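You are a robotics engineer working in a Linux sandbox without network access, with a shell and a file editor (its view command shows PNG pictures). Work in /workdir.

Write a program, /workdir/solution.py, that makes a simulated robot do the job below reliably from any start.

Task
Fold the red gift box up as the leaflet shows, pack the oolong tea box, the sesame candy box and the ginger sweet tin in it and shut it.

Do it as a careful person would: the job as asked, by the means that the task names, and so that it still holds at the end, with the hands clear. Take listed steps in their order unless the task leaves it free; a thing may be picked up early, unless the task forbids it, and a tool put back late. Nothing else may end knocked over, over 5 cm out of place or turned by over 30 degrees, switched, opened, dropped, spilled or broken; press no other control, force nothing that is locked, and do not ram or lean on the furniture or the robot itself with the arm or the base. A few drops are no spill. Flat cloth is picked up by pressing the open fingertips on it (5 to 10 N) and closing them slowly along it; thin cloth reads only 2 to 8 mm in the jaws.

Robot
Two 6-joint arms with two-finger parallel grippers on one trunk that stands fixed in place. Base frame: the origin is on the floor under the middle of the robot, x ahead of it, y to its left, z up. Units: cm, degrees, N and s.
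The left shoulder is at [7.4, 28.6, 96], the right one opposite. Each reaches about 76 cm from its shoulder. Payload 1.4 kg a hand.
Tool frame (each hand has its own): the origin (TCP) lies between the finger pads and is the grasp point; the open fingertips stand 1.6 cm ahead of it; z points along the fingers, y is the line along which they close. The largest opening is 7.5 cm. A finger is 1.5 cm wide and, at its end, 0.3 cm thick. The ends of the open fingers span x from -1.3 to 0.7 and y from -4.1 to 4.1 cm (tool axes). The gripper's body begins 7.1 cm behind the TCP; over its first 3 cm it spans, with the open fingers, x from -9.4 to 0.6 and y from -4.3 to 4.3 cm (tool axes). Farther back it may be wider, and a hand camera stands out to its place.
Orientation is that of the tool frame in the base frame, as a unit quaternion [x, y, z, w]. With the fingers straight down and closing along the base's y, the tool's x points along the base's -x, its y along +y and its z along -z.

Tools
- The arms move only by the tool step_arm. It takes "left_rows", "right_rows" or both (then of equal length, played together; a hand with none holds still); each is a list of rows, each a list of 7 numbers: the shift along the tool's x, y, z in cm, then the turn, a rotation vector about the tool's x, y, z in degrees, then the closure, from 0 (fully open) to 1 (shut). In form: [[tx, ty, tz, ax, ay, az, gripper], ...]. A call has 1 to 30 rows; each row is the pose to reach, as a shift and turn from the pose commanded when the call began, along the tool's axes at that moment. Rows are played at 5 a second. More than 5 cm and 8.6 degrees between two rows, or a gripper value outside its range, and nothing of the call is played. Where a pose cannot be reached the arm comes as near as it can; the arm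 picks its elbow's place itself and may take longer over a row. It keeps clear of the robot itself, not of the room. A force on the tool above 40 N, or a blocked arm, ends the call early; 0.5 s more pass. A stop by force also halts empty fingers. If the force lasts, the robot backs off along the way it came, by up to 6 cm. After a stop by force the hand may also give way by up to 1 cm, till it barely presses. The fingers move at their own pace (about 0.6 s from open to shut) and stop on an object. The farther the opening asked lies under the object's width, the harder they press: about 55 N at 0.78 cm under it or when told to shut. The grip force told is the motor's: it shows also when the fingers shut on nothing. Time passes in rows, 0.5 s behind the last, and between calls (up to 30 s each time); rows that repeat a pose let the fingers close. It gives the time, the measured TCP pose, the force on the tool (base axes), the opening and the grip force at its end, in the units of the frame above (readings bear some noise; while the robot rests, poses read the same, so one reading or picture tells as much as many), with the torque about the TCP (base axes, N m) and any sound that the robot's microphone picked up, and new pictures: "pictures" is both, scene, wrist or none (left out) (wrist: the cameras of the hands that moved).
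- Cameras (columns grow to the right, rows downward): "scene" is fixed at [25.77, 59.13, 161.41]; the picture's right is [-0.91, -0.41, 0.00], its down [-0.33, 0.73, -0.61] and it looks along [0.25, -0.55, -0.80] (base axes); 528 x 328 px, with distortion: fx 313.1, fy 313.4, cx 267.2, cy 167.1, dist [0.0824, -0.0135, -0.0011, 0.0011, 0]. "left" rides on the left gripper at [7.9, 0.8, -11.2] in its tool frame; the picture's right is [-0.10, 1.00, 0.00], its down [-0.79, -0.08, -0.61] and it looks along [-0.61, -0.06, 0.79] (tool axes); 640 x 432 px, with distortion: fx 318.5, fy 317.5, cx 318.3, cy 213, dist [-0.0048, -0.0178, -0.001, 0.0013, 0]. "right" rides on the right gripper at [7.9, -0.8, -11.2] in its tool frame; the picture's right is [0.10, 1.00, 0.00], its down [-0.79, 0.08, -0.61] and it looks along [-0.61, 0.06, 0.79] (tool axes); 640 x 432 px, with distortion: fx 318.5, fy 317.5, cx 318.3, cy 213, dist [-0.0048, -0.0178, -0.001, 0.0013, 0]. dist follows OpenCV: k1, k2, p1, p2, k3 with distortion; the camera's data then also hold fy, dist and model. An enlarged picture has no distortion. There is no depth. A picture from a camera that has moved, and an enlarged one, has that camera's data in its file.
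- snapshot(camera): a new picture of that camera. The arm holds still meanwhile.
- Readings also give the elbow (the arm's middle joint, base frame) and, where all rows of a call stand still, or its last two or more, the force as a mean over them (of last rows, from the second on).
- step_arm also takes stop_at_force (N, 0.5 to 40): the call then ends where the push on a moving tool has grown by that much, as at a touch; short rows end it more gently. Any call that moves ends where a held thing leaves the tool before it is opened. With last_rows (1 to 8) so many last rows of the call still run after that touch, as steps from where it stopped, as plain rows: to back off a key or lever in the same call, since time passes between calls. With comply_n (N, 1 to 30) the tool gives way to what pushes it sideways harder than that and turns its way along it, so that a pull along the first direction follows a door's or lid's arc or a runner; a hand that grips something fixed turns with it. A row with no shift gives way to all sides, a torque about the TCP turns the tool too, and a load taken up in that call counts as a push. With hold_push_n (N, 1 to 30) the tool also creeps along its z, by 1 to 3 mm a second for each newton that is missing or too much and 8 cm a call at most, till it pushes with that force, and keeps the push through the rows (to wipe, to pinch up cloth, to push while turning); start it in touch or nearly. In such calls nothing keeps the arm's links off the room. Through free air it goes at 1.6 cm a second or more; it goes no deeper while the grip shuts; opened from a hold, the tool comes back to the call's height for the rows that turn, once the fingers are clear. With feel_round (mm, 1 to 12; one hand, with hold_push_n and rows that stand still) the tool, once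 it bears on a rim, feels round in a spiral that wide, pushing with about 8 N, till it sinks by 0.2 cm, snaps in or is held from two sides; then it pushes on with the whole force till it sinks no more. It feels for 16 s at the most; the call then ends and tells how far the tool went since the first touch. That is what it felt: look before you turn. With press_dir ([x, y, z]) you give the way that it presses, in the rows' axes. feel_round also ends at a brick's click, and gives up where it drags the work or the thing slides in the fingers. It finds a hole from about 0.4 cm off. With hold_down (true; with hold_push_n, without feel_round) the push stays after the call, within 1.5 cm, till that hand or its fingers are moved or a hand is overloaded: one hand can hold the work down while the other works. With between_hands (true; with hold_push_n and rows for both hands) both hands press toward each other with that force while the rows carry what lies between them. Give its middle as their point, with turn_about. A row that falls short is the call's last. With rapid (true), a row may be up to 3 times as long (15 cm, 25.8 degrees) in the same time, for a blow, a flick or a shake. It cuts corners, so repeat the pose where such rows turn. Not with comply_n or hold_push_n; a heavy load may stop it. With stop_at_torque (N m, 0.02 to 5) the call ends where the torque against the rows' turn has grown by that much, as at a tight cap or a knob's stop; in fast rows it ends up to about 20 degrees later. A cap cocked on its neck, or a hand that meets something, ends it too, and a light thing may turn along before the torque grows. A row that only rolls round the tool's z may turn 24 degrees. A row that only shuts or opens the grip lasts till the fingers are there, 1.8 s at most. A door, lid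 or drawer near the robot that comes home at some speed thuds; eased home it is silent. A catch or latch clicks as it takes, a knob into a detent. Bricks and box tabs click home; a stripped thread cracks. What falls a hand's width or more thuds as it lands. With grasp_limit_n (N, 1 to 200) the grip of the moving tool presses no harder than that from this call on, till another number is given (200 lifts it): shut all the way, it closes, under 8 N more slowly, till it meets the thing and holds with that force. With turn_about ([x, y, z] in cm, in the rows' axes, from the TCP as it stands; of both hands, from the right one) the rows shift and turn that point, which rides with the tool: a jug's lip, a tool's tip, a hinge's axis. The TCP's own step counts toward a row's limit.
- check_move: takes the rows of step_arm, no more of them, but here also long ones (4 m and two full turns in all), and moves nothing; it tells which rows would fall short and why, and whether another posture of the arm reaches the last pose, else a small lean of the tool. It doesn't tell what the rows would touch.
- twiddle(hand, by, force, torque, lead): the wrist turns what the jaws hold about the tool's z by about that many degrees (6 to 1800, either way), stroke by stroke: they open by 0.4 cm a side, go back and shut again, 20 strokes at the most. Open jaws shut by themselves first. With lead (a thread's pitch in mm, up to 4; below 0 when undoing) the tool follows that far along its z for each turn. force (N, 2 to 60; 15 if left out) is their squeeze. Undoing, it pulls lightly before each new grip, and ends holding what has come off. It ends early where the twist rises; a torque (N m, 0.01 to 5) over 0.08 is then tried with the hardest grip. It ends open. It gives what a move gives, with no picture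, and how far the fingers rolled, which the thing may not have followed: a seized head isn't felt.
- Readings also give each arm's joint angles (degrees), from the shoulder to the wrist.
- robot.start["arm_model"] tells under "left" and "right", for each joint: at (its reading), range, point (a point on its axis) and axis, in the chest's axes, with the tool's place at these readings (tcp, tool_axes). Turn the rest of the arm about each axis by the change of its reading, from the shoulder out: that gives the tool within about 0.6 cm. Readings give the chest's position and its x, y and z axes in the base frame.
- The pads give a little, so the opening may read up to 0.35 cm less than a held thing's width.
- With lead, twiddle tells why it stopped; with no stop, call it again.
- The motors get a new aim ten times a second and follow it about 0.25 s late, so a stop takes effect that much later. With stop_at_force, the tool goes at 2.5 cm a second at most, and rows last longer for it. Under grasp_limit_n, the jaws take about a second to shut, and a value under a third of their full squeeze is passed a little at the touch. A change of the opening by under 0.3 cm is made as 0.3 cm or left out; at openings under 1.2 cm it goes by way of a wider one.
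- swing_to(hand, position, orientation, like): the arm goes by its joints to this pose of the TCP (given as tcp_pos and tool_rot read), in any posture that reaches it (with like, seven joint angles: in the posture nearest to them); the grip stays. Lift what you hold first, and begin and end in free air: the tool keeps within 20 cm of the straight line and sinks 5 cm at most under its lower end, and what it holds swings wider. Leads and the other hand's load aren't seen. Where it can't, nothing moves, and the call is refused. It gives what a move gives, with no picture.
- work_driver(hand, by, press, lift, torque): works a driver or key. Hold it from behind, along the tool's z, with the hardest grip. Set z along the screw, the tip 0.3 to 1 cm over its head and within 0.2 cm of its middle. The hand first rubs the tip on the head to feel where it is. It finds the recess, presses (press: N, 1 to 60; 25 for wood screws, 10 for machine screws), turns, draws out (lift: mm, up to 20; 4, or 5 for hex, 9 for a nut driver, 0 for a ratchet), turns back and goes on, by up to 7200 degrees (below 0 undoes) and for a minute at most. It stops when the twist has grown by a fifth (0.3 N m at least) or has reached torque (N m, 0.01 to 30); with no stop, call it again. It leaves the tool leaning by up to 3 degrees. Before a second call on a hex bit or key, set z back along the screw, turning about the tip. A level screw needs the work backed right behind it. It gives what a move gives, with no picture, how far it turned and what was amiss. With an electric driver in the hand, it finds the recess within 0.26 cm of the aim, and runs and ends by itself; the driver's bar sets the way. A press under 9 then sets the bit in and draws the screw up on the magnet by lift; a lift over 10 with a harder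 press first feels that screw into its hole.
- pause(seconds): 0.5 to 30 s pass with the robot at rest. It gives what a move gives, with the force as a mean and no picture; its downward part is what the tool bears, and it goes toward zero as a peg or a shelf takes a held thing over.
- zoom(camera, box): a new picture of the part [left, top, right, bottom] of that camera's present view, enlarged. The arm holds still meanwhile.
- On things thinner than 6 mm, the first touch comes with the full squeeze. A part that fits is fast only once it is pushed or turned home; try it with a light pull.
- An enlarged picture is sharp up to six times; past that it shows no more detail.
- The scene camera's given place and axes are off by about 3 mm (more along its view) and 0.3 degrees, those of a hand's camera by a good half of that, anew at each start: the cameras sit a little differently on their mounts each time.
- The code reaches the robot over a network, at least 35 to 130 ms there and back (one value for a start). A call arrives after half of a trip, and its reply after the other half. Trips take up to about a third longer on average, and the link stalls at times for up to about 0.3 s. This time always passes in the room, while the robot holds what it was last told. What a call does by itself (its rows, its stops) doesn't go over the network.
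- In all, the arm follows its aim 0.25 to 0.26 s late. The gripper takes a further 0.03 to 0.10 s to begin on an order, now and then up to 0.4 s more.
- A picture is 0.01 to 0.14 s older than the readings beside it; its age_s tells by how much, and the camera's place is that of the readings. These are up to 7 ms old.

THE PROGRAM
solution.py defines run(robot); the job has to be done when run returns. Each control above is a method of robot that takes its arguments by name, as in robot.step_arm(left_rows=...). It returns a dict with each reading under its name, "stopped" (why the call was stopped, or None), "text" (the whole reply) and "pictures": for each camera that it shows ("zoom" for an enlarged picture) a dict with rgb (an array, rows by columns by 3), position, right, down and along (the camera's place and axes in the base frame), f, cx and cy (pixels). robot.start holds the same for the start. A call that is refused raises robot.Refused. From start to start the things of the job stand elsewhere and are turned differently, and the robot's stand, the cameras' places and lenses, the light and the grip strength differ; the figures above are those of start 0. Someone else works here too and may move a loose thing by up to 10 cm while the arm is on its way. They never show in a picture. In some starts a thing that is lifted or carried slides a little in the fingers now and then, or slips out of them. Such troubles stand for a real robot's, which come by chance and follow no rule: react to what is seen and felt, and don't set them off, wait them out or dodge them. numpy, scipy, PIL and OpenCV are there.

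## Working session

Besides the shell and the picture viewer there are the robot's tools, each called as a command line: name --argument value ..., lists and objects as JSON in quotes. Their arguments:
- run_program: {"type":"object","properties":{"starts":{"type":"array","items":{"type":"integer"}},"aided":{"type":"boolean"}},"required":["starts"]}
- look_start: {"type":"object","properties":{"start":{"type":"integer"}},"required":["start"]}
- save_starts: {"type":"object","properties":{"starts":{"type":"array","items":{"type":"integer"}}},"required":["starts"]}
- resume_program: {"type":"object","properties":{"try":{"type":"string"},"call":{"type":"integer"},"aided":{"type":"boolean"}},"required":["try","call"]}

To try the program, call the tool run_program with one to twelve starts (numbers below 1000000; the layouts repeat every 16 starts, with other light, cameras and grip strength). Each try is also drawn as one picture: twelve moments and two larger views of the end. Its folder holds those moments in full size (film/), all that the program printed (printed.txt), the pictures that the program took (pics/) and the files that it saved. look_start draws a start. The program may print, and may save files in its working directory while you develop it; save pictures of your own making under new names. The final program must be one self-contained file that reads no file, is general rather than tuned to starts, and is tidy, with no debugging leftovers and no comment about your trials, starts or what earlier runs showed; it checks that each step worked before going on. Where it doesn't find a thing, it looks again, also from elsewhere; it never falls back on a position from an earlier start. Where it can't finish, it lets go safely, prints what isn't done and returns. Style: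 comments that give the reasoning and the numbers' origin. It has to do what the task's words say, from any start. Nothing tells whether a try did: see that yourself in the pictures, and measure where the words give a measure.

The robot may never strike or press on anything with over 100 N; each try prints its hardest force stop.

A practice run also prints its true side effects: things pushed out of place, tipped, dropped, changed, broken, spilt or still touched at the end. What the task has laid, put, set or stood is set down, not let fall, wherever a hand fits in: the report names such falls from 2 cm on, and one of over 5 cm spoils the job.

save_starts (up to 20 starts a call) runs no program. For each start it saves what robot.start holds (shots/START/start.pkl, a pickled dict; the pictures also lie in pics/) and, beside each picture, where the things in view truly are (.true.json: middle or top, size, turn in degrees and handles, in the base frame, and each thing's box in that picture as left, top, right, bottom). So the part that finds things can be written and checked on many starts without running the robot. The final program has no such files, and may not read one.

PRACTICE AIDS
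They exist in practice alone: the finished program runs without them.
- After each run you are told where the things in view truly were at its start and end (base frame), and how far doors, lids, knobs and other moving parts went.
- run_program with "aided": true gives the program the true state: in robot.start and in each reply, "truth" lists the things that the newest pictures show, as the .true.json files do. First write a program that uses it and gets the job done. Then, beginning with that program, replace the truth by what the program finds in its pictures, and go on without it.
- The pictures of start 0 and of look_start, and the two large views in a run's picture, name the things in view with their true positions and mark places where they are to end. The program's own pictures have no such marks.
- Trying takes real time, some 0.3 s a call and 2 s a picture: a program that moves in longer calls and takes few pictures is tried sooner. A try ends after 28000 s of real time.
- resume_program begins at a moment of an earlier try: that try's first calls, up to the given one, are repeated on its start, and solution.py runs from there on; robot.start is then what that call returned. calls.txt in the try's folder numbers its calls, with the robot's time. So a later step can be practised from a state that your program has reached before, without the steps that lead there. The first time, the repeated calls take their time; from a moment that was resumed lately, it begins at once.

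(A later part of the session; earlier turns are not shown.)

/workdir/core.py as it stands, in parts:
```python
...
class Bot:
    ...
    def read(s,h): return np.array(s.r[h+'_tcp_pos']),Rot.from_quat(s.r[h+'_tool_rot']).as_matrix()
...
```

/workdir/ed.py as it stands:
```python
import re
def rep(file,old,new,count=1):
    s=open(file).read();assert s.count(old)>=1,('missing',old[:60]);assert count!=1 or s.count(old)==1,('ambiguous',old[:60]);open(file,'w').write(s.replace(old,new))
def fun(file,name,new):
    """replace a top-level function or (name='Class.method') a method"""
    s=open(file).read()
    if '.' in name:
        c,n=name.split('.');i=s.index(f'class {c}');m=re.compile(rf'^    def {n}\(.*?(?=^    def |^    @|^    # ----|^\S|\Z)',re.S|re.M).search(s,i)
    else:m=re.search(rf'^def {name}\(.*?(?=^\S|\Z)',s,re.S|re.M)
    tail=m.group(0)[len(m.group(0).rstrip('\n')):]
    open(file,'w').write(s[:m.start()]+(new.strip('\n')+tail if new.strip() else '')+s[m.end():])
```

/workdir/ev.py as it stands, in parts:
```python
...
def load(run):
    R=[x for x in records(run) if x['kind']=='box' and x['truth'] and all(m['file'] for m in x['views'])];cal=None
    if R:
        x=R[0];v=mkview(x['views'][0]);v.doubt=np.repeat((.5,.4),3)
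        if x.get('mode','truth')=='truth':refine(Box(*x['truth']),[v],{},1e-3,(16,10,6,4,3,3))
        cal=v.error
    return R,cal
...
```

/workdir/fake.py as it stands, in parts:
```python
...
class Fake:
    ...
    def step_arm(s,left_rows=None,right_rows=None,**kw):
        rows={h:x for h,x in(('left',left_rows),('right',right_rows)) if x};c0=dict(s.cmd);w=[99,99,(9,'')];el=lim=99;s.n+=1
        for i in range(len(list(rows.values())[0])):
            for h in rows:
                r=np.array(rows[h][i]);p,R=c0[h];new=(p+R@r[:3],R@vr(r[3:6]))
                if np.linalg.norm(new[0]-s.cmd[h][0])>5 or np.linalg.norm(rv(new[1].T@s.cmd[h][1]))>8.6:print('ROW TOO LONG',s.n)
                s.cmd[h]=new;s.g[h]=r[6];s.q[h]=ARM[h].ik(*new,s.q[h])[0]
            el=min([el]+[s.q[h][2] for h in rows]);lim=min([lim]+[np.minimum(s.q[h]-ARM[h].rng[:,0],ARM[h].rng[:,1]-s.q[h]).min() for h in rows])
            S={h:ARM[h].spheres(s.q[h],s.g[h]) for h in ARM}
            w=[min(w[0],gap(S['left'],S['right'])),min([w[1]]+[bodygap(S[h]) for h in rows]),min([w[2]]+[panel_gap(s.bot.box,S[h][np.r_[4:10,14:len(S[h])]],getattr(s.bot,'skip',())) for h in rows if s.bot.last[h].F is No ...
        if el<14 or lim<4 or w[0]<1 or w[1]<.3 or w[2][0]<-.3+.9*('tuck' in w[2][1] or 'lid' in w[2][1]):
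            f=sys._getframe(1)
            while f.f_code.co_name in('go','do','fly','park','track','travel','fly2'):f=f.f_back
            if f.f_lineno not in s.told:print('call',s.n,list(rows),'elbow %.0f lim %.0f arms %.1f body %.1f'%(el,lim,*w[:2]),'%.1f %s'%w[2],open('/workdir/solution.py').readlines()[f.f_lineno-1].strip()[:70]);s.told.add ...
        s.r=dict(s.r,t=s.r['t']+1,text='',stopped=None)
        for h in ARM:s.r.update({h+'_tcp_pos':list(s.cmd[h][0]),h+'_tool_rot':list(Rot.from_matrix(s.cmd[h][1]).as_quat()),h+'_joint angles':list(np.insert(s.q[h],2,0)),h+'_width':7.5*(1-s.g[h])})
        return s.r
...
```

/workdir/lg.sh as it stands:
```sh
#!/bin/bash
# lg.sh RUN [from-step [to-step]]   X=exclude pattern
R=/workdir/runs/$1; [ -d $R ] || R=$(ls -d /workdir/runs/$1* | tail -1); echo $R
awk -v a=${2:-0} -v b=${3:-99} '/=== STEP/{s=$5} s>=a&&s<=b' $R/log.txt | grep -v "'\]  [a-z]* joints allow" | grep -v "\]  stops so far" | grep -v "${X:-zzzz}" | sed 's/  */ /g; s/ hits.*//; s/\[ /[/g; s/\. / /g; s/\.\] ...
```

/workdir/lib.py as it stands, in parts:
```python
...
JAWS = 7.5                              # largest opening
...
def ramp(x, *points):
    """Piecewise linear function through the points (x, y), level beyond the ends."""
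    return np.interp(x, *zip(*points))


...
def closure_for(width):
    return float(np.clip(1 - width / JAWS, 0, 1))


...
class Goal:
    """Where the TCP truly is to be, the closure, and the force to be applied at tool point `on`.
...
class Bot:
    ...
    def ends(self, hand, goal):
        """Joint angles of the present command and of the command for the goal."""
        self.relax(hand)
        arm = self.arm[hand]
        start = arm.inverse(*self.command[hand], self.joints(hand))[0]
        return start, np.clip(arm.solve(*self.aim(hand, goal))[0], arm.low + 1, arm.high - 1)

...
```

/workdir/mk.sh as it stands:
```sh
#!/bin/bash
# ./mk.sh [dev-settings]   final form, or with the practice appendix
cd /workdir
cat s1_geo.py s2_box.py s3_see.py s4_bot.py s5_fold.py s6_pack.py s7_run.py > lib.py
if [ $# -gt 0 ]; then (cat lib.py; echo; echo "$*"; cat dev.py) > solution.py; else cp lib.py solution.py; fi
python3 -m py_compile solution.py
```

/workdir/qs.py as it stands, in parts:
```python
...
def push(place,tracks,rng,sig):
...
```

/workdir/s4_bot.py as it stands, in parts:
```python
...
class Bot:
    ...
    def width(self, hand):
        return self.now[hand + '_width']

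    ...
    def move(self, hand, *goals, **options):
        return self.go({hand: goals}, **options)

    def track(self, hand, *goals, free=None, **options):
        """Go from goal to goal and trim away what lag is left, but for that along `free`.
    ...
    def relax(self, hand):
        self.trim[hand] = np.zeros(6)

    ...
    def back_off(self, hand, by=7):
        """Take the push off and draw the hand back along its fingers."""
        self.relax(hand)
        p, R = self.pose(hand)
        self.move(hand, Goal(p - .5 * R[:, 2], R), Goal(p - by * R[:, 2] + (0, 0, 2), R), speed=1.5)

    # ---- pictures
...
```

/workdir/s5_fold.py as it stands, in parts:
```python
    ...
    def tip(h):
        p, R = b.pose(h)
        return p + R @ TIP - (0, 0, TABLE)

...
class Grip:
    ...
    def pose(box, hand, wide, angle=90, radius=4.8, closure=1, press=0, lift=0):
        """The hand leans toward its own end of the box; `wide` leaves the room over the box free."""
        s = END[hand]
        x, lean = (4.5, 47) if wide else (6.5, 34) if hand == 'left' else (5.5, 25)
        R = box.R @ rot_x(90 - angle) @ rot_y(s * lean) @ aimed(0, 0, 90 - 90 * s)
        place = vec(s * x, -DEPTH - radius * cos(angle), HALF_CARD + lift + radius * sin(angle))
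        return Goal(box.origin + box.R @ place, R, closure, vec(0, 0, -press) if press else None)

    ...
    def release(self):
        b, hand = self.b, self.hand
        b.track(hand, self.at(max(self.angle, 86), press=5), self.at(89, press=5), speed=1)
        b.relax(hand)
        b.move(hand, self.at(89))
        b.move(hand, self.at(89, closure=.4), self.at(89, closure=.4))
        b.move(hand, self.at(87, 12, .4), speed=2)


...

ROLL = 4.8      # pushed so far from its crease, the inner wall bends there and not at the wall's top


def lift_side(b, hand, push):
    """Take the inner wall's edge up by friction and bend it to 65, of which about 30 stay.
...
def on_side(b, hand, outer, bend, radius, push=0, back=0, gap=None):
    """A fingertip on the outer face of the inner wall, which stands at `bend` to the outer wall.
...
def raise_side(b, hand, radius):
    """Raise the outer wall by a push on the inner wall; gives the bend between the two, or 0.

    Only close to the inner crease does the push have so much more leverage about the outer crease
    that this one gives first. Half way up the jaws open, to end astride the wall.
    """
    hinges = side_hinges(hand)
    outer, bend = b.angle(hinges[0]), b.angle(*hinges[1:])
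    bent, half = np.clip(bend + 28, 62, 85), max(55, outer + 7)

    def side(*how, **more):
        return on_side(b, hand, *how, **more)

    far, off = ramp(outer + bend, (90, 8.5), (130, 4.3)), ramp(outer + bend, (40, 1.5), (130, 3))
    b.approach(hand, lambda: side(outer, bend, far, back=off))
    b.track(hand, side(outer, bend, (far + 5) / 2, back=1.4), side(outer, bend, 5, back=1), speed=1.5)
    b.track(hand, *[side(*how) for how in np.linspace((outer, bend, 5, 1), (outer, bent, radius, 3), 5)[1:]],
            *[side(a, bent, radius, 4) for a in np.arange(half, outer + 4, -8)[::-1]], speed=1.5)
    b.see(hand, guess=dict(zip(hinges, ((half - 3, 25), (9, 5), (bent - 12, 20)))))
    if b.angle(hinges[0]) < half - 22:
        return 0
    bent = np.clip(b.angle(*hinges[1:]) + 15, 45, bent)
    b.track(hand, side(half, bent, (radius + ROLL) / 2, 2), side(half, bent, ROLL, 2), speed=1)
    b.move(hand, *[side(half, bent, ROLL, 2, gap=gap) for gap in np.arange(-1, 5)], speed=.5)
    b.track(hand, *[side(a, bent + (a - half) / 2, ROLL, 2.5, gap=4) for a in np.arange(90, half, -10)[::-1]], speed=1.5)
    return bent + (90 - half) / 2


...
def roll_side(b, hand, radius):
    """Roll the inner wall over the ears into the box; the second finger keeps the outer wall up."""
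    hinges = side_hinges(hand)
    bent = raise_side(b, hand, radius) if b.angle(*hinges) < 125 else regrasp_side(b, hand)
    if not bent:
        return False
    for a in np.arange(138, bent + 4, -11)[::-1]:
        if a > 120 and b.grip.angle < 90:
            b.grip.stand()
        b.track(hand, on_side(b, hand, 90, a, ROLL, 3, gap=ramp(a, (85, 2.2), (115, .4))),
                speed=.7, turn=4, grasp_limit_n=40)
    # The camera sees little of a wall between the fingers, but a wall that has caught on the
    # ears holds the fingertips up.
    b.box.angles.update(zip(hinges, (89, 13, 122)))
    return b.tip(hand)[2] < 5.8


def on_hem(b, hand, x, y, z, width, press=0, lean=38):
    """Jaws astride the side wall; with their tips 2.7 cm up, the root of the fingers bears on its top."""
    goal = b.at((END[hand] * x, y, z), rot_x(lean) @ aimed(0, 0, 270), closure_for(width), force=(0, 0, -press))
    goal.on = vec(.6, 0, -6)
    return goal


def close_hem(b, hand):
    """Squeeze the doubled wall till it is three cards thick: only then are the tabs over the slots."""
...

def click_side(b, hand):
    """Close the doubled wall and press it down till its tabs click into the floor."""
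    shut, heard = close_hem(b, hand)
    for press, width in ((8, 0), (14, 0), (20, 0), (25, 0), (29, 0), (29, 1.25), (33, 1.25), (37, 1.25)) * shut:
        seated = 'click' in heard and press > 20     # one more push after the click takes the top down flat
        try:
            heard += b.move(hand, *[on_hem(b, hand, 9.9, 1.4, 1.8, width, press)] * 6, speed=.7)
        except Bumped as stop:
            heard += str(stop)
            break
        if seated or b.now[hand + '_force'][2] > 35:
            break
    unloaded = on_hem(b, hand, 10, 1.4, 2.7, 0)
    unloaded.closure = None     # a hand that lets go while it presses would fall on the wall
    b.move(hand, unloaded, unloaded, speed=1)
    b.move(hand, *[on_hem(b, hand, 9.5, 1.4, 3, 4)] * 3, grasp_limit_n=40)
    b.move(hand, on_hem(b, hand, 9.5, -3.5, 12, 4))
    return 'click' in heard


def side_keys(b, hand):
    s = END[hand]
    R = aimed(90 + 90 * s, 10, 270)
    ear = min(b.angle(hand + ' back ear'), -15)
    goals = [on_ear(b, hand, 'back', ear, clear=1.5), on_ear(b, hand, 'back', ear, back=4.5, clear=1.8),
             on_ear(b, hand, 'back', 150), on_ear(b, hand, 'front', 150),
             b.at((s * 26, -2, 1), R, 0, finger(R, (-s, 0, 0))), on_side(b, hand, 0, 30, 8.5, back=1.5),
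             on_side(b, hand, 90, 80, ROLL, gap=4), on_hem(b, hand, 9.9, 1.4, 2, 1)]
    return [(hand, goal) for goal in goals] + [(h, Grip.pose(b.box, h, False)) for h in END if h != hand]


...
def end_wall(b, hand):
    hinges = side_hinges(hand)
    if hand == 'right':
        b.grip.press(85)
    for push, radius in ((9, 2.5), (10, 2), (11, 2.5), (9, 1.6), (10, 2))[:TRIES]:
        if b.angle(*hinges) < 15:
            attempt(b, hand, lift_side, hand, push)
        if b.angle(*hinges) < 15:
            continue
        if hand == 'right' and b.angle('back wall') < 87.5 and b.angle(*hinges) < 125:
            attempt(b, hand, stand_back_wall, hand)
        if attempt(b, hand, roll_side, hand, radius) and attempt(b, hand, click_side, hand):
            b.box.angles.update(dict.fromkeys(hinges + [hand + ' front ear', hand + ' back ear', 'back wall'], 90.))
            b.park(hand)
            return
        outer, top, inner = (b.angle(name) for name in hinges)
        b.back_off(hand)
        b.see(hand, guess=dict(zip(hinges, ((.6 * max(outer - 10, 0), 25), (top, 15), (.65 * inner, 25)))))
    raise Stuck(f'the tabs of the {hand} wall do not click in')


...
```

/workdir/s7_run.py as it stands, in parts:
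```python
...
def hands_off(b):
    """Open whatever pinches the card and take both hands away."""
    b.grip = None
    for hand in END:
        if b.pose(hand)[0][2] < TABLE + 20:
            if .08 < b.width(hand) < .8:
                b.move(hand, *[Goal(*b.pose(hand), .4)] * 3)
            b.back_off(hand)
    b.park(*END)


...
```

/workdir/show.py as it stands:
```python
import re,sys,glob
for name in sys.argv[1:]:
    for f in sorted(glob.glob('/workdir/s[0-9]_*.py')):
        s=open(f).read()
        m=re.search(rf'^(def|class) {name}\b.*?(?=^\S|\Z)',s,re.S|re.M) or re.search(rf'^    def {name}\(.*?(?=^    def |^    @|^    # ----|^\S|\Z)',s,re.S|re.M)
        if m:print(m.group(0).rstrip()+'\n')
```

```bash
cd /workdir; python3 show.py attempt hold let_go Grip closure_for; python3 - <<'E'
from ed import *
f='s5_fold.py'
rep(f,'''ROLL = 4.8      # pushed so far from its crease, the inner wall bends there and not at the wall's top


''','')
rep(f,'''    b.track(hand, side(half, bent, (radius + ROLL) / 2, 2), side(half, bent, ROLL, 2), speed=1)
    b.move(hand, *[side(half, bent, ROLL, 2, gap=gap) for gap in np.arange(-1, 5)], speed=.5)
    b.track(hand, *[side(a, bent + (a - half) / 2, ROLL, 2.5, gap=4) for a in np.arange(90, half, -10)[::-1]], speed=1.5)
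    return bent + (90 - half) / 2
''','''    b.move(hand, *[side(half, bent, 2.9, 4, gap=gap) for gap in np.arange(-1, 5)], speed=.5)
    b.track(hand, *[side(a, bent, 2.9, 4, gap=4) for a in np.arange(90, half, -10)[::-1]], speed=1.5)
    return bent
''')
rep(f,'''        b.track(hand, on_side(b, hand, 90, a, ROLL, 3, gap=ramp(a, (85, 2.2), (115, .4))),
                speed=.7, turn=4, grasp_limit_n=40)
''','''        b.track(hand, on_side(b, hand, 90, a, ramp(a, (80, 3), (138, 4.3)), ramp(a, (110, 5), (138, 3)),
                              gap=ramp(a, (75, 2.2), (105, .4))), speed=.7, turn=4, grasp_limit_n=40)
''')
rep(f,'''    # ears holds the fingertips up.
''','''    # ears holds the fingertips up and apart.
''')
rep(f,"return b.tip(hand)[2] < 5.8","return b.tip(hand)[2] < 5.8 and b.width(hand) < 5.3")
rep(f,"on_side(b, hand, 90, 80, ROLL, gap=4)","on_side(b, hand, 90, 80, 3, gap=4)")
rep(f,'''    b.relax(hand)
    heard = ''
    for squeeze in (18, 30, 45, 45, 45, 45, 45, 45):''','''    b.relax(hand)
    heard, shut = '', False
    for squeeze in (18, 30, 45, 45, 45, 45, 45) * (b.width(hand) < 4):''')
rep(f,'''    b.move(hand, *[on_hem(b, hand, 9.5, 1.4, 3, 4)] * 3, grasp_limit_n=40)
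    b.move(hand, on_hem(b, hand, 9.5, -3.5, 12, 4))
    return 'click' in heard''','''    if 'click' not in heard:
        return False
    b.move(hand, *[on_hem(b, hand, 9.5, 1.4, 3, 4)] * 3, grasp_limit_n=40)
    b.move(hand, on_hem(b, hand, 9.5, -3.5, 12, 4))
    return True''')
rep('s4_bot.py','''        """Take the push off and draw the hand back along its fingers."""
        self.relax(hand)
        p, R = self.pose(hand)
        self.move(hand, Goal(p - .5 * R[:, 2], R), Goal(p - by * R[:, 2] + (0, 0, 2), R), speed=1.5)
''','''        """Take the push off, let go of the card, and draw the hand back along its fingers."""
        self.relax(hand)
        p, R = self.pose(hand)
        self.move(hand, Goal(p - .5 * R[:, 2], R), speed=1.5)
        if self.width(hand) > .08 and not self.load[hand]:
            wide = closure_for(3 if self.width(hand) < .6 else JAWS)
            self.move(hand, *[Goal(p - .5 * R[:, 2], R, min(wide, self.closure[hand]))] * 4, grasp_limit_n=40)
        self.move(hand, Goal(p - by * R[:, 2] + (0, 0, 2), R), speed=1.5)
''')
rep('s7_run.py','''            if .08 < b.width(hand) < .8:
                b.move(hand, *[Goal(*b.pose(hand), .4)] * 3)
''','')
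rep('s7_run.py','''Open whatever pinches the card and take both hands away.''','''Let go of the box and take both hands away.''')
E
./mk.sh "MODE='hybrid';RESUME='079';STOP=5;FILM=('click_side','close_hem');WATCH='right (outer|wall top|inner)';TRIES=1"
```

```text
def attempt(b, hand, action, *arguments):
    """Do one try of something; if the hand is stopped by force, draw it back and tell so."""
    try:
        return action(b, *arguments)
    except Bumped:
        b.back_off(hand)
        b.see(hand, moved=3)
        return False

def hold(b, hand, place=None, angle=90.5, wide=False):
    """Have the box held down by this hand, at the given place or where it is."""
    if b.grip and (b.grip.hand, b.grip.wide) != (hand, wide):
        let_go(b)
    for _ in range(4):
        b.grip = b.grip or Grip(b, hand, wide)
        if b.grip.holds():
            far = place is not None and np.abs((place - b.box.place) / (1, 1, 3)).max() > 1
            if far:
                b.grip.carry(place)
            b.grip.press(angle)
            b.see(moved=3 if far else 1)
            if b.grip.holds():
                return
        let_go(b)
        b.see(hand, guess={'front wall': (88, 8)}, moved=5)
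    raise Stuck('the front wall slips out of the fingers')

def let_go(b):
    if b.grip:
        grip, b.grip = b.grip, None
        grip.release()
        b.park(grip.hand)

class Grip:
    """One hand's pinch on the front wall, by which the box is carried and held down."""

    def __init__(self, b, hand, wide):
        self.b, self.hand, self.wide = b, hand, wide
        b.approach(hand, lambda: Grip.pose(b.box, hand, wide, min(90, b.angle('front wall')), 12, .4), 'front wall')
        self.box, self.angle = b.box.copy(), min(90, b.angle('front wall'))
        b.move(hand, self.at(self.angle, 9, .4), self.at(self.angle, closure=.4), speed=2)
        b.move(hand, self.at(self.angle), self.at(self.angle), grasp_limit_n=45)

    @staticmethod
    def pose(box, hand, wide, angle=90, radius=4.8, closure=1, press=0, lift=0):
        """The hand leans toward its own end of the box; `wide` leaves the room over the box free."""
        s = END[hand]
        x, lean = (4.5, 47) if wide else (6.5, 34) if hand == 'left' else (5.5, 25)
        R = box.R @ rot_x(90 - angle) @ rot_y(s * lean) @ aimed(0, 0, 90 - 90 * s)
        place = vec(s * x, -DEPTH - radius * cos(angle), HALF_CARD + lift + radius * sin(angle))
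        return Goal(box.origin + box.R @ place, R, closure, vec(0, 0, -press) if press else None)

    def at(self, *how, **more):
        return Grip.pose(self.box, self.hand, self.wide, *how, **more)

    def holds(self):
        """Card between the pads reads 0.2 cm, and the box has to be where the hand took it."""
        slip = (self.b.box.place - self.box.place) / (2, 2, 7)
        return .08 < self.b.width(self.hand) < .8 and np.abs(slip).max() < 1

    def carry(self, goal):
        b, arm = self.b, self.b.arm[self.hand]

        def holder_gap(place):
            pose = Grip.pose(Box(place), self.hand, self.wide, self.angle)
            q, miss = arm.solve(pose.p, pose.R)
            return min(arm.slack(q) / 3 - 2 * miss, trunk_gap(arm.spheres(q, 1)) + 1.5)

        slip, goals = self.box.place - b.box.place, []
        for place in way_to(b, goal, holder_gap):
            start = self.box.place
            for self.box.place in np.linspace(start, place + slip, int(np.abs((place - start) / (2, 2, 5)).max()) + 2)[1:]:
                goals.append(self.at(self.angle, lift=.15))
        b.relax(self.hand)
        b.move(self.hand, *goals, speed=1.5, turn=4)
        b.box.place = np.array(goal, float)

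    def press(self, angle, force=13):
        """Hold the box down, with the front wall at this angle."""
        self.b.move(self.hand, self.at(angle, press=force), speed=1)
        self.angle = self.b.box.angles['front wall'] = angle

    def stand(self):
        """Bring the front wall exactly upright."""
        self.b.track(self.hand, self.at(max(self.angle, 86), press=5), self.at(90, press=5), speed=1)
        self.press(90, 14)

    def release(self):
        b, hand = self.b, self.hand
        b.track(hand, self.at(max(self.angle, 86), press=5), self.at(89, press=5), speed=1)
        b.relax(hand)
        b.move(hand, self.at(89))
        b.move(hand, self.at(89, closure=.4), self.at(89, closure=.4))
        b.move(hand, self.at(87, 12, .4), speed=2)

def closure_for(width):
    return float(np.clip(1 - width / JAWS, 0, 1))
```

resume_program --try "079_start47" --call 282 --aided true

```text
start 47: the program ran to its end; ended at 673 s after 154 calls; force stops 0; side effects: none; picture: runs/083_start47/film.png
truly, at the start (base frame, cm): red gift box middle [48.7, 10.7, 74.1], turned 4.0 degrees; oolong tea box middle [50.7, -26.3, 75.5], turned 30.0 degrees; red gift box inside top [48.7, 11.1, 74.3], turned 4.0 degrees; sesame candy box middle [46.9, -19.7, 75.3], turned 30.0 degrees; ginger sweet tin middle [43.0, -12.9, 75.3], turned 30.0 degrees; red gift box left inner wall middle [27.6, 9.2, 74.1], turned to 0.0 degrees (shut 90.0, open 0.0); red gift box left wall top middle [31.3, 9.5, 74.1], turned to 0.0 degrees (shut 90.0, open 0.0); red gift box left outer wall middle [35.0, 9.7, 74.1], turned to 0.0 degrees (shut 90.0, open 0.0); red gift box left front ear middle [36.6, 0.1, 74.1], turned to -0.0 degrees (shut 90.0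, open 0.0); red gift box left back ear middle [35.2, 19.4, 74.1], turned to 0.0 degrees (shut 90.0, open 0.0); red gift box front wall middle [49.4, 1.0, 74.1], turned to 0.0 degrees (shut 90.0, open 0.0); red gift box left lid wing middle [35.6, 29.3, 74.1], turned to 0.0 degrees (shut 90.0, open 0.0); red gift box back wall middle [48.0, 20.5, 74.1], turned to -0.0 degrees (shut 90.0, open 0.0); gift tray middle [46.9, -19.7, 74.7], turned 30.0 degrees; red gift box lid middle [47.3, 30.1, 74.1], turned to 0.0 degrees (shut 90.0, open 0.0); red gift box right front ear middle [62.3, 2.0, 74.1], turned to -0.0 degrees (shut 90.0, open 0.0)
truly, at the end (base frame, cm): red gift box middle [44.6, 22.8, 74.1], turned -89.0 degrees; oolong tea box middle [50.7, -26.3, 75.5], turned 30.0 degrees; red gift box inside top [45.0, 22.8, 74.3], turned -89.0 degrees; sesame candy box middle [46.9, -19.7, 75.3], turned 30.0 degrees; ginger sweet tin middle [43.0, -12.9, 75.3], turned 30.0 degrees; red gift box left front ear middle [37.7, 35.6, 77.4], turned to -1.1 degrees (shut 90.0, open 0.0); red gift box left lid wing middle [53.2, 34.6, 87.0], turned to 0.6 degrees (shut 90.0, open 0.0); red gift box front wall middle [37.9, 22.7, 77.5], turned to 84.5 degrees (shut 90.0, open 0.0); red gift box left outer wall middle [44.4, 36.5, 74.2], turned to 0.2 degrees (shut 90.0, open 0.0); red gift box left wall top middle [44.4, 40.3, 74.2], turned to -0.0 degrees (shut 90.0, open 0.0); red gift box left inner wall middle [44.3, 43.9, 74.2], turned to -0.0 degrees (shut 90.0, open 0.0); red gift box lid middle [53.3, 22.9, 86.9], turned to -11.9 degrees (shut 90.0, open 0.0); red gift box left back ear middle [52.1, 35.6, 77.3], turned to -19.8 degrees (shut 90.0, open 0.0);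 red gift box tuck flap middle [56.0, 22.9, 95.8], turned to -1.3 degrees (shut 90.0, open 0.0); gift tray middle [46.9, -19.7, 74.7], turned 30.0 degrees; red gift box back wall middle [51.3, 22.8, 77.6], turned to 85.3 degrees (shut 90.0, open 0.0)
truly, parts that move: red gift box left inner wall turns from 90 (shut) to 0 (open) degrees: 0 at the start, 0 to 0 on the way, -0 at the end; red gift box left wall top turns from 90 (shut) to 0 (open) degrees: 0 at the start, 0 to 0 on the way, -0 at the end; red gift box left outer wall turns from 90 (shut) to 0 (open) degrees: 0 at the start, 0 to 1.9 on the way, 0.2 at the end; red gift box left front ear turns from 90 (shut) to 0 (open) degrees: -0 at the start, -13.4 to -0 on the way, -1.1 at the end; red gift box left back ear turns from 90 (shut) to 0 (open) degrees: 0 at the start, -40.6 to 0 on the way, -19.8 at the end; red gift box front wall turns from 90 (shut) to 0 (open) degrees: 0 at the start, 0 to 141.4 on the way, 84.5 at the end; red gift box left lid wing turns from 90 (shut) to 0 (open) degrees: 0 at the start, 0 to 0.6 on the way, 0.6 at the end; red gift box back wall turns from 90 (shut) to 0 (open) degrees: -0 at the start, -0 to 151.2 on the way, 85.3 at the end
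Giving up: the tabs of the right wall do not click in. Not done: lock the side wall on the right; fold the ears in on the left; lock the side wall on the left; fold the lid's tuck flap; set the box ready for packing; pack the oolong tea box; pack the sesame candy box; pack the ginger sweet tin; fold the lid's left wing; fold the lid's right wing; shut the lid.
```

```bash
cd /workdir; N=999 W=150 ./lg.sh 083 4 | grep -v "go lift_side" | grep -v "go stand_back" | tail -n +12 | head -80
```

```text
329  go raise_side:1862 r tip [20.7 -1.9 3.1] goal [21 -2 3] F [0 2.6 -1 ] w 0.00
330  go raise_side:1862 r tip [19.7 -1.7 3.5] goal [20.3 -2 2.9] F [0.2 -0.2 -0.9] w 0.00
331  go raise_side:1862 r tip [19.3 -1.9 3.1] goal [19.6 -2 2.6] F [1 0.3 -1 ] w 0.00
332  go raise_side:1862 r tip [18.8 -1.8 2.8] goal [19 -2 2.3] F [0.9 3.4 -1.5] w 0.00
333  go raise_side:1862 r tip [18.5 -2.2 3 ] goal [18.6 -2 3.5] F [1.1 -0.2 -1.4] w 0.00
334  go raise_side:1862 r tip [18.2 -2.2 4.1] goal [18.1 -2 4.6] F [1.7 0.7 -2.1] w 0.00
335  go raise_side:1862 r tip [17.7 -2.2 5 ] goal [17.4 -2 5.7] F [1.3 0.2 -2.9] w 0.00
336  go raise_side:1862 r tip [16.7 -2.3 6.2] goal [16.5 -2 6.6] F [4 -1.9 -1.3] w 0.00
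337  go raise_side:1862 r tip [16 -2.3 7 ] goal [15.6 -2 7.4] F [2 -0.9 -0.1] w 0.00
338  go raise_side:1862 r tip [14.7 -2.1 7.7] goal [14.5 -2 8 ] F [2.9 -1.5 -0.2] w 0.00
339  go raise_side:1862 r tip [13.4 -2.1 8.4] goal [13.4 -2 8.5] F [3.2 -0.2 1 ] w 0.00
343  see raise_side:1864 [44.4 24.7 -85.2] err [0 -0 0.2] Rfrontear=98(94) Router=61(62) Rwalltop=8(5) Rinner=50(47)
344  go raise_side:1868 r tip [14.8 -1.3 8 ] goal [15.8 -1 7.2] F [0.3 0.6 1.2] w 6.55
345  go raise_side:1869 r tip [14.7 -1.3 7.8] goal [15.2 -1 7.4] F [2.4 -2.4 0.8] w 6.86
346  go raise_side:1869 r tip [13.7 -1.3 7.9] goal [13.8 -1 7.7] F [2.1 -1.9 1.6] w 7.17
347  go raise_side:1869 r tip [12.5 -1.2 7.7] goal [12.5 -1 7.7] F [2.7 -1.2 1.7] w 7.48
348  go raise_side:1869 r tip [11.3 -1 7.2] goal [10.9 -0.8 7.4] F [4 -5 3.5] w 7.48
349  go roll_side:1893 r tip [10.3 -0.2 6.9] goal [9.7 -0.7 7.2] F [2.1 -1.7 3.8] w 5.71
350  go roll_side:1893 r tip [9.9 -0.2 6.4] goal [9.3 -0.6 6.8] F [2.2 -2.9 2.9] w 5.12
351  go roll_side:1893 r tip [9.5 -0.2 6.5] goal [8.8 -0.5 6.4] F [2.2 -1.2 4.1] w 4.42
352  go roll_side:1893 r tip [8.9 -0.1 6.3] goal [8.8 -0.3 5.8] F [3.5 -4.3 4.3] w 4.42
353  go stand:1307 l tip [-5.8 -7 3.5] goal [-5.2 -6.8 3.6] F [-0.9 -2.4 2.7] w 0.22
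354  go stand:1307 l tip [-5.7 -6.6 3.5] goal [-5.2 -6.6 3.6] F [-1.6 -2.4 3.3] w 0.22
355  go press:1302 l tip [-5.8 -6.5 3.4] goal [-5.2 -6.6 3.6] F [-1.4 0.4 11.5] w 0.22
356  go roll_side:1893 r tip [9.3 -0 5.4] goal [8.9 -0.2 5.2] F [4.4 -2.7 4 ] w 4.14
357  go roll_side:1893 r tip [9.3 0.3 5 ] goal [9.1 -0 4.6] F [-3.3 2.2 1.3] w 3.81
358  go close_hem:1911 r tip [9 0.5 4.4] goal [8.9 0.8 3.6] F [6.1 -4.2 2.7] w 3.33
361  Rfrontear=90 back=87 Rwalltop=8 Router=90 Rinner=138 tilt 0 true tip [7.9 0.1 4 ] z [2 62 -78] y [-100 1 -2] n15
362  go close_hem:1911 r tip [8.9 0.8 4 ] goal [8.9 0.8 3.6] F [7.1 -5.2 2.8] w 3.33
363  go close_hem:1911 r tip [9.5 1.2 3.8] goal [9.6 1.4 3.2] F [9.3 -8.7 4.5] w 2.24
366  Rfrontear=90 back=87 Rwalltop=26 Router=90 Rinner=134 tilt 0 true tip [8.4 0.5 3.6] z [2 62 -79] y [-100 2 -1] n15
367  go close_hem:1911 r tip [9.5 1.3 3.8] goal [9.6 1.4 3.2] F [2.3 -4.1 5.1] w 2.16
368  go close_hem:1915 r tip [10 1.3 3.9] goal [9.9 1.4 3.1] F [-4.3 3.4 2.3] w 1.32
371  Rfrontear=90 back=87 Rwalltop=47 Router=90 Rinner=126 tilt 0 true tip [8.7 0.6 3.7] z [1 63 -78] y [-100 1 -1] n9
372  go close_hem:1918 r tip [10.3 1.2 3.6] goal [9.9 1.4 2.9] F [-1.3 0.6 3.6] w 0.87
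375  Rfrontear=90 back=88 Rwalltop=58 Router=90 Rinner=122 tilt 0 true tip [8.9 0.6 3.5] z [2 62 -78] y [-100 2 -1] n5
376  go close_hem:1915 r tip [10.2 1.2 3.7] goal [9.9 1.4 3.1] F [3.1 -3.3 1.7] w 0.84
379  Rfrontear=90 back=88 Rwalltop=58 Router=90 Rinner=121 tilt 0 true tip [8.9 0.6 3.5] z [2 62 -78] y [-100 2 -2] n10
380  go close_hem:1918 r tip [10.3 1.2 3.6] goal [9.9 1.4 2.9] F [0 -1.8 5.7] w 0.90
383  Rfrontear=90 back=88 Rwalltop=60 Router=90 Rinner=120 tilt 0 true tip [8.9 0.6 3.4] z [2 62 -79] y [-100 1 -1] n6
384  go click_side:1930 r tip [10.2 1.4 1.8] goal [9.9 1.4 1.8] F [-1.5 1.2 8.4] w 0.92
387  Rfrontear=90 back=88 Rwalltop=60 Router=90 Rinner=119 tilt 0 true tip [8.9 0.8 2 ] z [2 62 -79] y [-100 2 -1] n6
388  go click_side:1930 r tip [10.2 1.3 1.7] goal [9.9 1.4 1.8] F [0.8 -2.5 13.3] w 0.92
391  Rfrontear=90 back=88 Rwalltop=61 Router=90 Rinner=119 tilt 0 true tip [8.9 0.8 1.9] z [1 62 -79] y [-100 2 -0] n6
392  go click_side:1930 r tip [10.3 1.1 1.4] goal [9.9 1.4 1.8] F [1.3 -2.5 18.4] w 0.92
395  Rfrontear=90 back=88 Rwalltop=64 Router=90 Rinner=115 tilt 0 true tip [9 0.8 1.8] z [2 61 -79] y [-100 2 -1] n6
396  go click_side:1930 r tip [10.5 0.9 1 ] goal [9.9 1.4 1.8] F [1.2 -1.3 23.3] w 0.95
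399  Rfrontear=90 back=88 Rwalltop=68 Router=90 Rinner=112 tilt 0 true tip [9.3 1 1.4] z [3 60 -80] y [-100 2 -2] n6
400  go click_side:1930 r tip [10.6 0.7 0.5] goal [9.9 1.4 1.8] F [-0.6 -0.9 27.4] w 0.92
403  Rfrontear=90 back=88 Rwalltop=69 Router=90 Rinner=111 tilt 0 true tip [9.3 -0 0.5] z [3 59 -80] y [-100 1 -3] n0
404  go click_side:1930 r tip [10.4 0.7 0.4] goal [9.9 1.4 1.8] F [1.2 -1.6 27.1] w 1.46
407  Rfrontear=90 back=88 Rwalltop=71 Router=90 Rinner=105 tilt 0 true tip [9 -0.1 0.4] z [2 60 -80] y [-100 1 -2] n0
408  go click_side:1930 r tip [10.5 0.6 0.3] goal [9.9 1.4 1.8] F [-2.7 1.2 31.4] w 1.43
411  Rfrontear=90 back=88 Rwalltop=71 Router=90 Rinner=105 tilt 0 true tip [9.1 -0.2 0.3] z [2 59 -80] y [-100 1 -2] n0
412  go click_side:1930 r tip [10.5 0.5 0.2] goal [9.9 1.4 1.8] F [-1.6 0.7 35 ] w 1.43
415  Rfrontear=90 back=88 Rwalltop=71 Router=90 Rinner=104 tilt 0 true tip [9.1 -0.2 0.2] z [2 59 -81] y [-100 1 -2] n0
416  ! click_side:1938 ['r'] stopped in row 8 (right hand): the held thing left the tool; the commanded pose is now the measured one stopped in row 8 
418  go click_side:1938 r tip [10.2 0.8 1.9] goal [10 1.4 2.7] F [2.5 -1.2 -0.2] w 1.29
421  Rfrontear=90 back=87 Rwalltop=65 Router=90 Rinner=112 tilt 0 true tip [8.9 0.5 1.7] z [-1 59 -81] y [-100 -3 -1] n6
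422  go end_wall:1987 r tip [10.2 0.6 1.8] goal [10.2 0.5 2.3] F [-7.1 6.1 -0.7] w 1.29
423  go end_wall:1987 r tip [9.8 0.9 2 ] goal [10.2 0.5 2.3] F [0.3 -0.4 -0.5] w 7.50
424  go end_wall:1987 r tip [10.5 -3.6 8.7] goal [10.2 -3.4 9.5] F [-5.2 5 0 ] w 7.50
428  see end_wall:1988 [44.2 23.9 -89.4] err [0 -0 -0.1] Rfrontear=98(89) Router=51(52) Rwalltop=12(38) Rinner=106(79)
428  MISS end_wall:1988 Rfrontear 98(89)
428  FAILED Stuck('the tabs of the right wall do not click in')
429  go hands_off:2328 l tip [-6 -6.8 3.5] goal [-6.2 -6.7 3.8] F [1.4 -1 -0.2] w 0.22
430  go hands_off:2328 l tip [-6 -6.8 3.6] goal [-6.2 -6.7 3.8] F [-0.2 0.6 -1.1] w 3.02
431  go hands_off:2328 l tip [-9.5 -6.7 11 ] goal [-9.7 -6.7 11.3] F [0.7 0.1 -0.9] w 3.02
432  go hands_off:2328 r tip [10.3 -3.2 7.8] goal [9.9 -3 8.4] F [1.2 -1.2 0.2] w 7.50
433  go hands_off:2328 r tip [10.3 -3.2 7.8] goal [9.9 -3 8.4] F [1.9 -1 0.1] w 7.50
434  go hands_off:2328 r tip [10.4 -6.7 14.7] goal [10.1 -6.6 15.8] F [1.8 -0.6 -2.3] w 7.50
435  go hands_off:2329 l tip [-14.2 -12 20.1] goal [-13.3 -11.3 21.5] F [-1.6 1.4 0 ] w 3.02
436  go hands_off:2329 r tip [53.8 -12 20.8] goal [54.4 -12.7 21.1] F [-0.5 -0.9 0.3] w 7.50
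436  === END real 1098
```

```bash
cd /workdir; for r in 058 064 067; do d=$(ls -d runs/${r}_* | head -1); echo $d; grep -n -i -B14 -A3 "click" $d/printed.txt $d/log.txt 2>/dev/null | cut -c1-230 | sed 's/^runs[^-:]*[-:][0-9]*[-:]//' | sed 's/  */ /g' | head -24; done; grep -il click runs/079*/log.txt runs/07[5-8]*/log.txt | xargs grep -c "a click\|clicked\|sound" | grep -v ":0"
```

```text
runs/058_start15
resume 507.6 507.8
w 5.5 [89, 8, 136] [90, 86, 90, 90] [ 9.04 -0.72 3.74] [-4. 1. -1.] [-1. -0. 0. 1. 1. -1.] 5.54
w 3.5 [90, 7, 139] [90, 86, 90, 90] [8.61 1.14 4.3 ] [-2. -0. 2.] [-1. 1. 0. 0. 2. -0.] 3.48
 STOP stopped in row 2 (right hand): the held thing left the tool; the commanded pose is now the measured one
w 2.4 [90, 28, 132] [90, 86, 90, 90] [9.17 2.21 3.71] [-1. -1. 2.] [-1. 1. 1. 1. 1. -1.] 2.47
 STOP stopped in row 1 (right hand): the held thing left the tool; the commanded pose is now the measured one
w 1.6 [90, 45, 126] [90, 86, 90, 90] [9.54 2.27 3.65] [-2. -1. 3.] [-1. 1. 1. 2. 1. -1.] 1.51
shut [90, 45, 126] [90, 86, 90, 90] [9.44 2.27 3.75] [-1. -1. 0.] [0. 0. 0. 0. 0. 0.] 1.51
F 10 [90, 58, 122] [90, 86, 90, 90] [9.58 1.92 3.2 ] [ 5. -5. 14.] [0. 0. 0. 0. 0. 0.] 0.84
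F 17 [90, 61, 119] [90, 86, 90, 90] [9.73 1.74 2.88] [ 0. -1. 20.] [0. 0. 0. 0. 0. 0.] 0.89
F 24 [90, 64, 116] [90, 86, 90, 90] [10. 1.4 2. ] [-2. 0. 26.] [0. 0. 0. 0. 0. 0.] 0.89
F 30 [90, 68, 112] [90, 86, 90, 90] [9.98 1.2 1.72] [-1. 1. 30.] [0. 0. 0. 0. 0. 0.] 0.91
 STOP stopped in row 9 (right hand): the arm was blocked; the commanded pose is now the measured one
 537.0 ['heard: click, click']
F 35 [90, 84, 96] [90, 88, 90, 90] [9.56 1.89 3.11] [ 5. -4. 6.] [0. 0. 0. 0. 0. 0.] 0.96
 BOX side 540.6 [44.6, 22.6, 74.2] -86.0 0 ~Lbackear=-13 Lfrontear=-20 back=88 front=90 ~lid=12 Router=90 Rbackear=90 ~tuckflap=3 Rfrontear=90 Rwalltop=83 Rinner=96
SAVED side t 540.6
runs/064_start15
fold [17, 13, 61] [84, 87, 90, 91] [16.93 -2.1 5.82] [ 1. -0. -1. -1. -2. 1.]
rise [64, 11, 82] [84, 87, 90, 91] [10.78 -2.02 9.06] [ 0. 1. -1. -1. -0. 1.]
up [90, 11, 109] [84, 87, 90, 91] [ 6.47 -1.28 7.18] [-0. 2. -1. 1. 1. -0.]
 BOX stand 478.2 [44.5, 23.1, 74.1] -86.0 0 ~Lbackear=-19 Lfrontear=-20 ~back=87 front=89 lid=11 Router=90 Rbackear=91 ~tuckflap=3 Rfrontear=90 Rwalltop=11 Rinner=109
down [90, 13, 140] [89, 87, 90, 90] [ 7.24 -0.58 3.96] [-1. 1. 1. 4. 2. -1.]
SAVED down t 482.6
 STOP stopped in row 2 (right hand): the held thing left the tool; the commanded pose is now the measured one
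shut [90, 44, 127] [89, 87] [9.63 3.14 4. ] [ 3. -4. 2.] 1.56
shut [90, 50, 124] [89, 87] [9.66 3.07 3.94] [-1. -0. 1.] 1.32
shut [90, 53, 123] [89, 87] [9.72 3.09 3.9 ] [-1. -0. 1.] 1.2
shut [90, 55, 122] [89, 87] [9.71 3.04 3.89] [-1. -1. 2.] 1.08
F 15 [90, 61, 119] [89, 87] [9.78 2.79 3.39] [ 1. -2. 19.] 0.89
F 22 [90, 67, 113] [88, 87] [9.95 2.5 2.84] [-0. -1. 24.] 0.91
F 27 [90, 78, 102] [88, 87] [10.09 2.35 2.07] [-1. -1. 28.] 0.91
 512.7 ['heard: click, click']
F 27 [90, 90, 90] [87, 88] [9.94 2.48 1.96] [-1. -2. 29.] 1.22
 BOX side 521.5 [45.2, 22.7, 74.2] -86.0 0 ~Lbackear=-19 Lfrontear=-20 back=88 front=88 ~lid=11 Router=90 Rbackear=90 ~tuckflap=3 Rfrontear=90 Rwalltop=89 Rinner=90
SAVED rside t 527.2
runs/067_start15
set [0, 11, 35] [-25.77 -2.34 8.43] [ 0. 2. -1.] [0. 0. 0. 0. 0. 0.]
SAVED leftlift t 687.8
 reg roll l 144 / 273 [-0.2 0.1 0.2 -0. 0.6 0.2] sd [0.06 0.11 0.09]
in [0, 11, 35] [91, 89, 90, 92] [-21.71 -2.01 2.37] [ 0. -0. -0. -1. -1. 1.]
fold [18, 22, 61] [91, 89, 90, 92] [-16.85 -1.95 6.09] [ 1. -1. 1. -1. -2. 2.]
rise [58, 23, 74] [91, 89, 90, 92] [-11.21 -1.99 8.14] [ 1. -1. 1. -0. -1. 1.]
up [90, 22, 76] [91, 89, 90, 92] [-6.35 -1.87 7.15] [ 0. 0. -1. -1. 1. 1.]
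down [84, 20, 108] [91, 89, 89, 90] [-6.96 0.4 5.01] [-1. 1. 0. 1. 2. -0.]
 STOP stopped in row 3 (left hand): the held thing left the tool; the commanded pose is now the measured one
again t 717.2 r tip [ 4.8 -6.73 3.26] F [-2. 2. 13.] w 0.22
shut [90, 40, 128] [91, 89] [-10.04 1.58 2.7 ] [-0. -3. 2.] 1.8
shut [90, 44, 127] [91, 89] [-10.06 1.58 2.69] [-2. -3. 2.] 1.61
shut [90, 46, 126] [91, 89] [-10.08 1.59 2.7 ] [-1. -3. 2.] 1.49
shut [90, 49, 125] [91, 89] [-10.15 1.59 2.68] [-1. -2. 1.] 1.37
 731.2 ['heard: click, click']
F 15 [90, 80, 100] [90, 89] [-10.49 1.44 2.06] [ -1. -10. 28.] 0.96
 BOX side 737.0 [44.9, 12.0, 74.2] -92.0 0 Lwalltop=80 Louter=90 Linner=100 Lbackear=90 Lfrontear=90 ~back=89 front=90 ~lid=9 Router=90 ~Rbackear=90 ~tuckflap=3 Rfrontear=90 Rwalltop=89 Rinner=91
SAVED lside t 741.0
```

```bash
cd /workdir; d=$(ls -d runs/067_* | head -1); python3 - $d <<'E'
import sys,re
s=open(sys.argv[1]+'/solution.py').read()
for m in re.finditer(r'def (\w*(click|hem|lock)\w*)\(',s):
    j=s.find('\ndef ',m.start()+5); print(s[m.start():j][:2500])
E
grep -h "  ! " runs/07[5-9]*/log.txt | grep -i "click\b.*sound\|sound.*click\|heard" | cut -c1-200 | head
```

```text
def side_click(b,h):
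    s=-SIDES[h];n=side_names(h);b.skip=NAMES
    rep=lambda t:log(t,b.A(*n),b.A('front wall','back wall'),b.tip(h),b.force(h).round(0),b.r[h+'_width'])
    def P(x,y,z,lean,w,F=0):
        g=b.at([s*x,y,z],RX(lean)@ori(0,0,270),1-w/7.5,F=[0,0,-F]);g.on=V(.6,0,-6);return g
    for w,xo,y,z,lean in((5.5,12.5,.5,3.7,42),(3.6,10.6,1.8,3.7,47),(2.2,10.6,2.6,3.5,50)):
        b.track(h,*[P(xo-w/2,y,z,lean,w)]*2,v=.7,grasp_limit_n=40)
    b.relax(h)
    for i in range(4):
        b.do(h,*[P(9.9,2.6,3.3,50,0)]*8,grasp_limit_n=9);b.snap(h);rep('shut')
        if b.r[h+'_width']<1.1 or b.dry:break
    for F,w in((15,0),(22,0),(27,0),(27,1.25),(31,1.25),(35,1.25)):
        heard=b.do(h,*[P(9.9,2.6,2,50,w,F)]*8,v=1)['text'].count('click');b.snap(h);rep('F %d'%F)
        if heard or b.dry and F>30:break
    b.do(h,P(10,2.6,2.5,50,0),v=.7);b.do(h,*[P(10,2.6,3,50,3.5)]*3,grasp_limit_n=40);b.do(h,P(10,-4,12,40,3.5),pictures='both');b.ang('side');b.guess(dict.fromkeys(n,90))
    if not heard and not b.dry:raise SystemExit
```

```bash
cd /workdir; python3 - <<'E'
from ed import *
f='s5_fold.py'
fun(f,'click_side','''def click_side(b, hand):
    """Close the doubled wall and press it down till its tabs click into the floor.

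    Rubbing to and fro along the wall keeps the pads' friction from carrying the push. The last
    push is one that the robot's own limit of 40 N ends.
    """
    shut, heard = close_hem(b, hand)
    for press in (8, 14, 20, 25, 29, 33, 36, 39, 42, 48) * shut:
        seated = 'click' in heard and press > 20     # one more push after the click takes the top down flat
        rub = (0, 0, 0) if press < 20 else (0, .6, .6, -.6, -.6, .6, .6, -.6, -.6, 0)
        try:
            heard += b.move(hand, *[on_hem(b, hand, 9.9, 1.4 + y, 1.8, 0, min(press, 33) if seated else press)
                                    for y in rub], speed=.7)
        except Bumped as stop:
            heard += str(stop)
            break
        if seated:
            break
    unloaded = on_hem(b, hand, 10, 1.4, 2.7, 0)
    unloaded.closure = None     # a hand that lets go while it presses would fall on the wall
    b.move(hand, unloaded, unloaded, speed=1)
    if 'click' not in heard:
        return False
    b.move(hand, *[on_hem(b, hand, 9.5, 1.4, 3, 4)] * 3, grasp_limit_n=40)
    b.move(hand, on_hem(b, hand, 9.5, -3.5, 12, 4))
    return True
''')
rep(f,"(9, 1.6), (10, 2))[:TRIES]:","(9, 1.6)):")
rep(f,"for squeeze in (18, 30, 45, 45, 45, 45, 45) *","for squeeze in (25, 35, 45, 45, 45, 45, 45) *")
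E
./mk.sh "MODE='hybrid';FILM=('click_side',);WATCH='wall top'"
```

```text
(no output)
```

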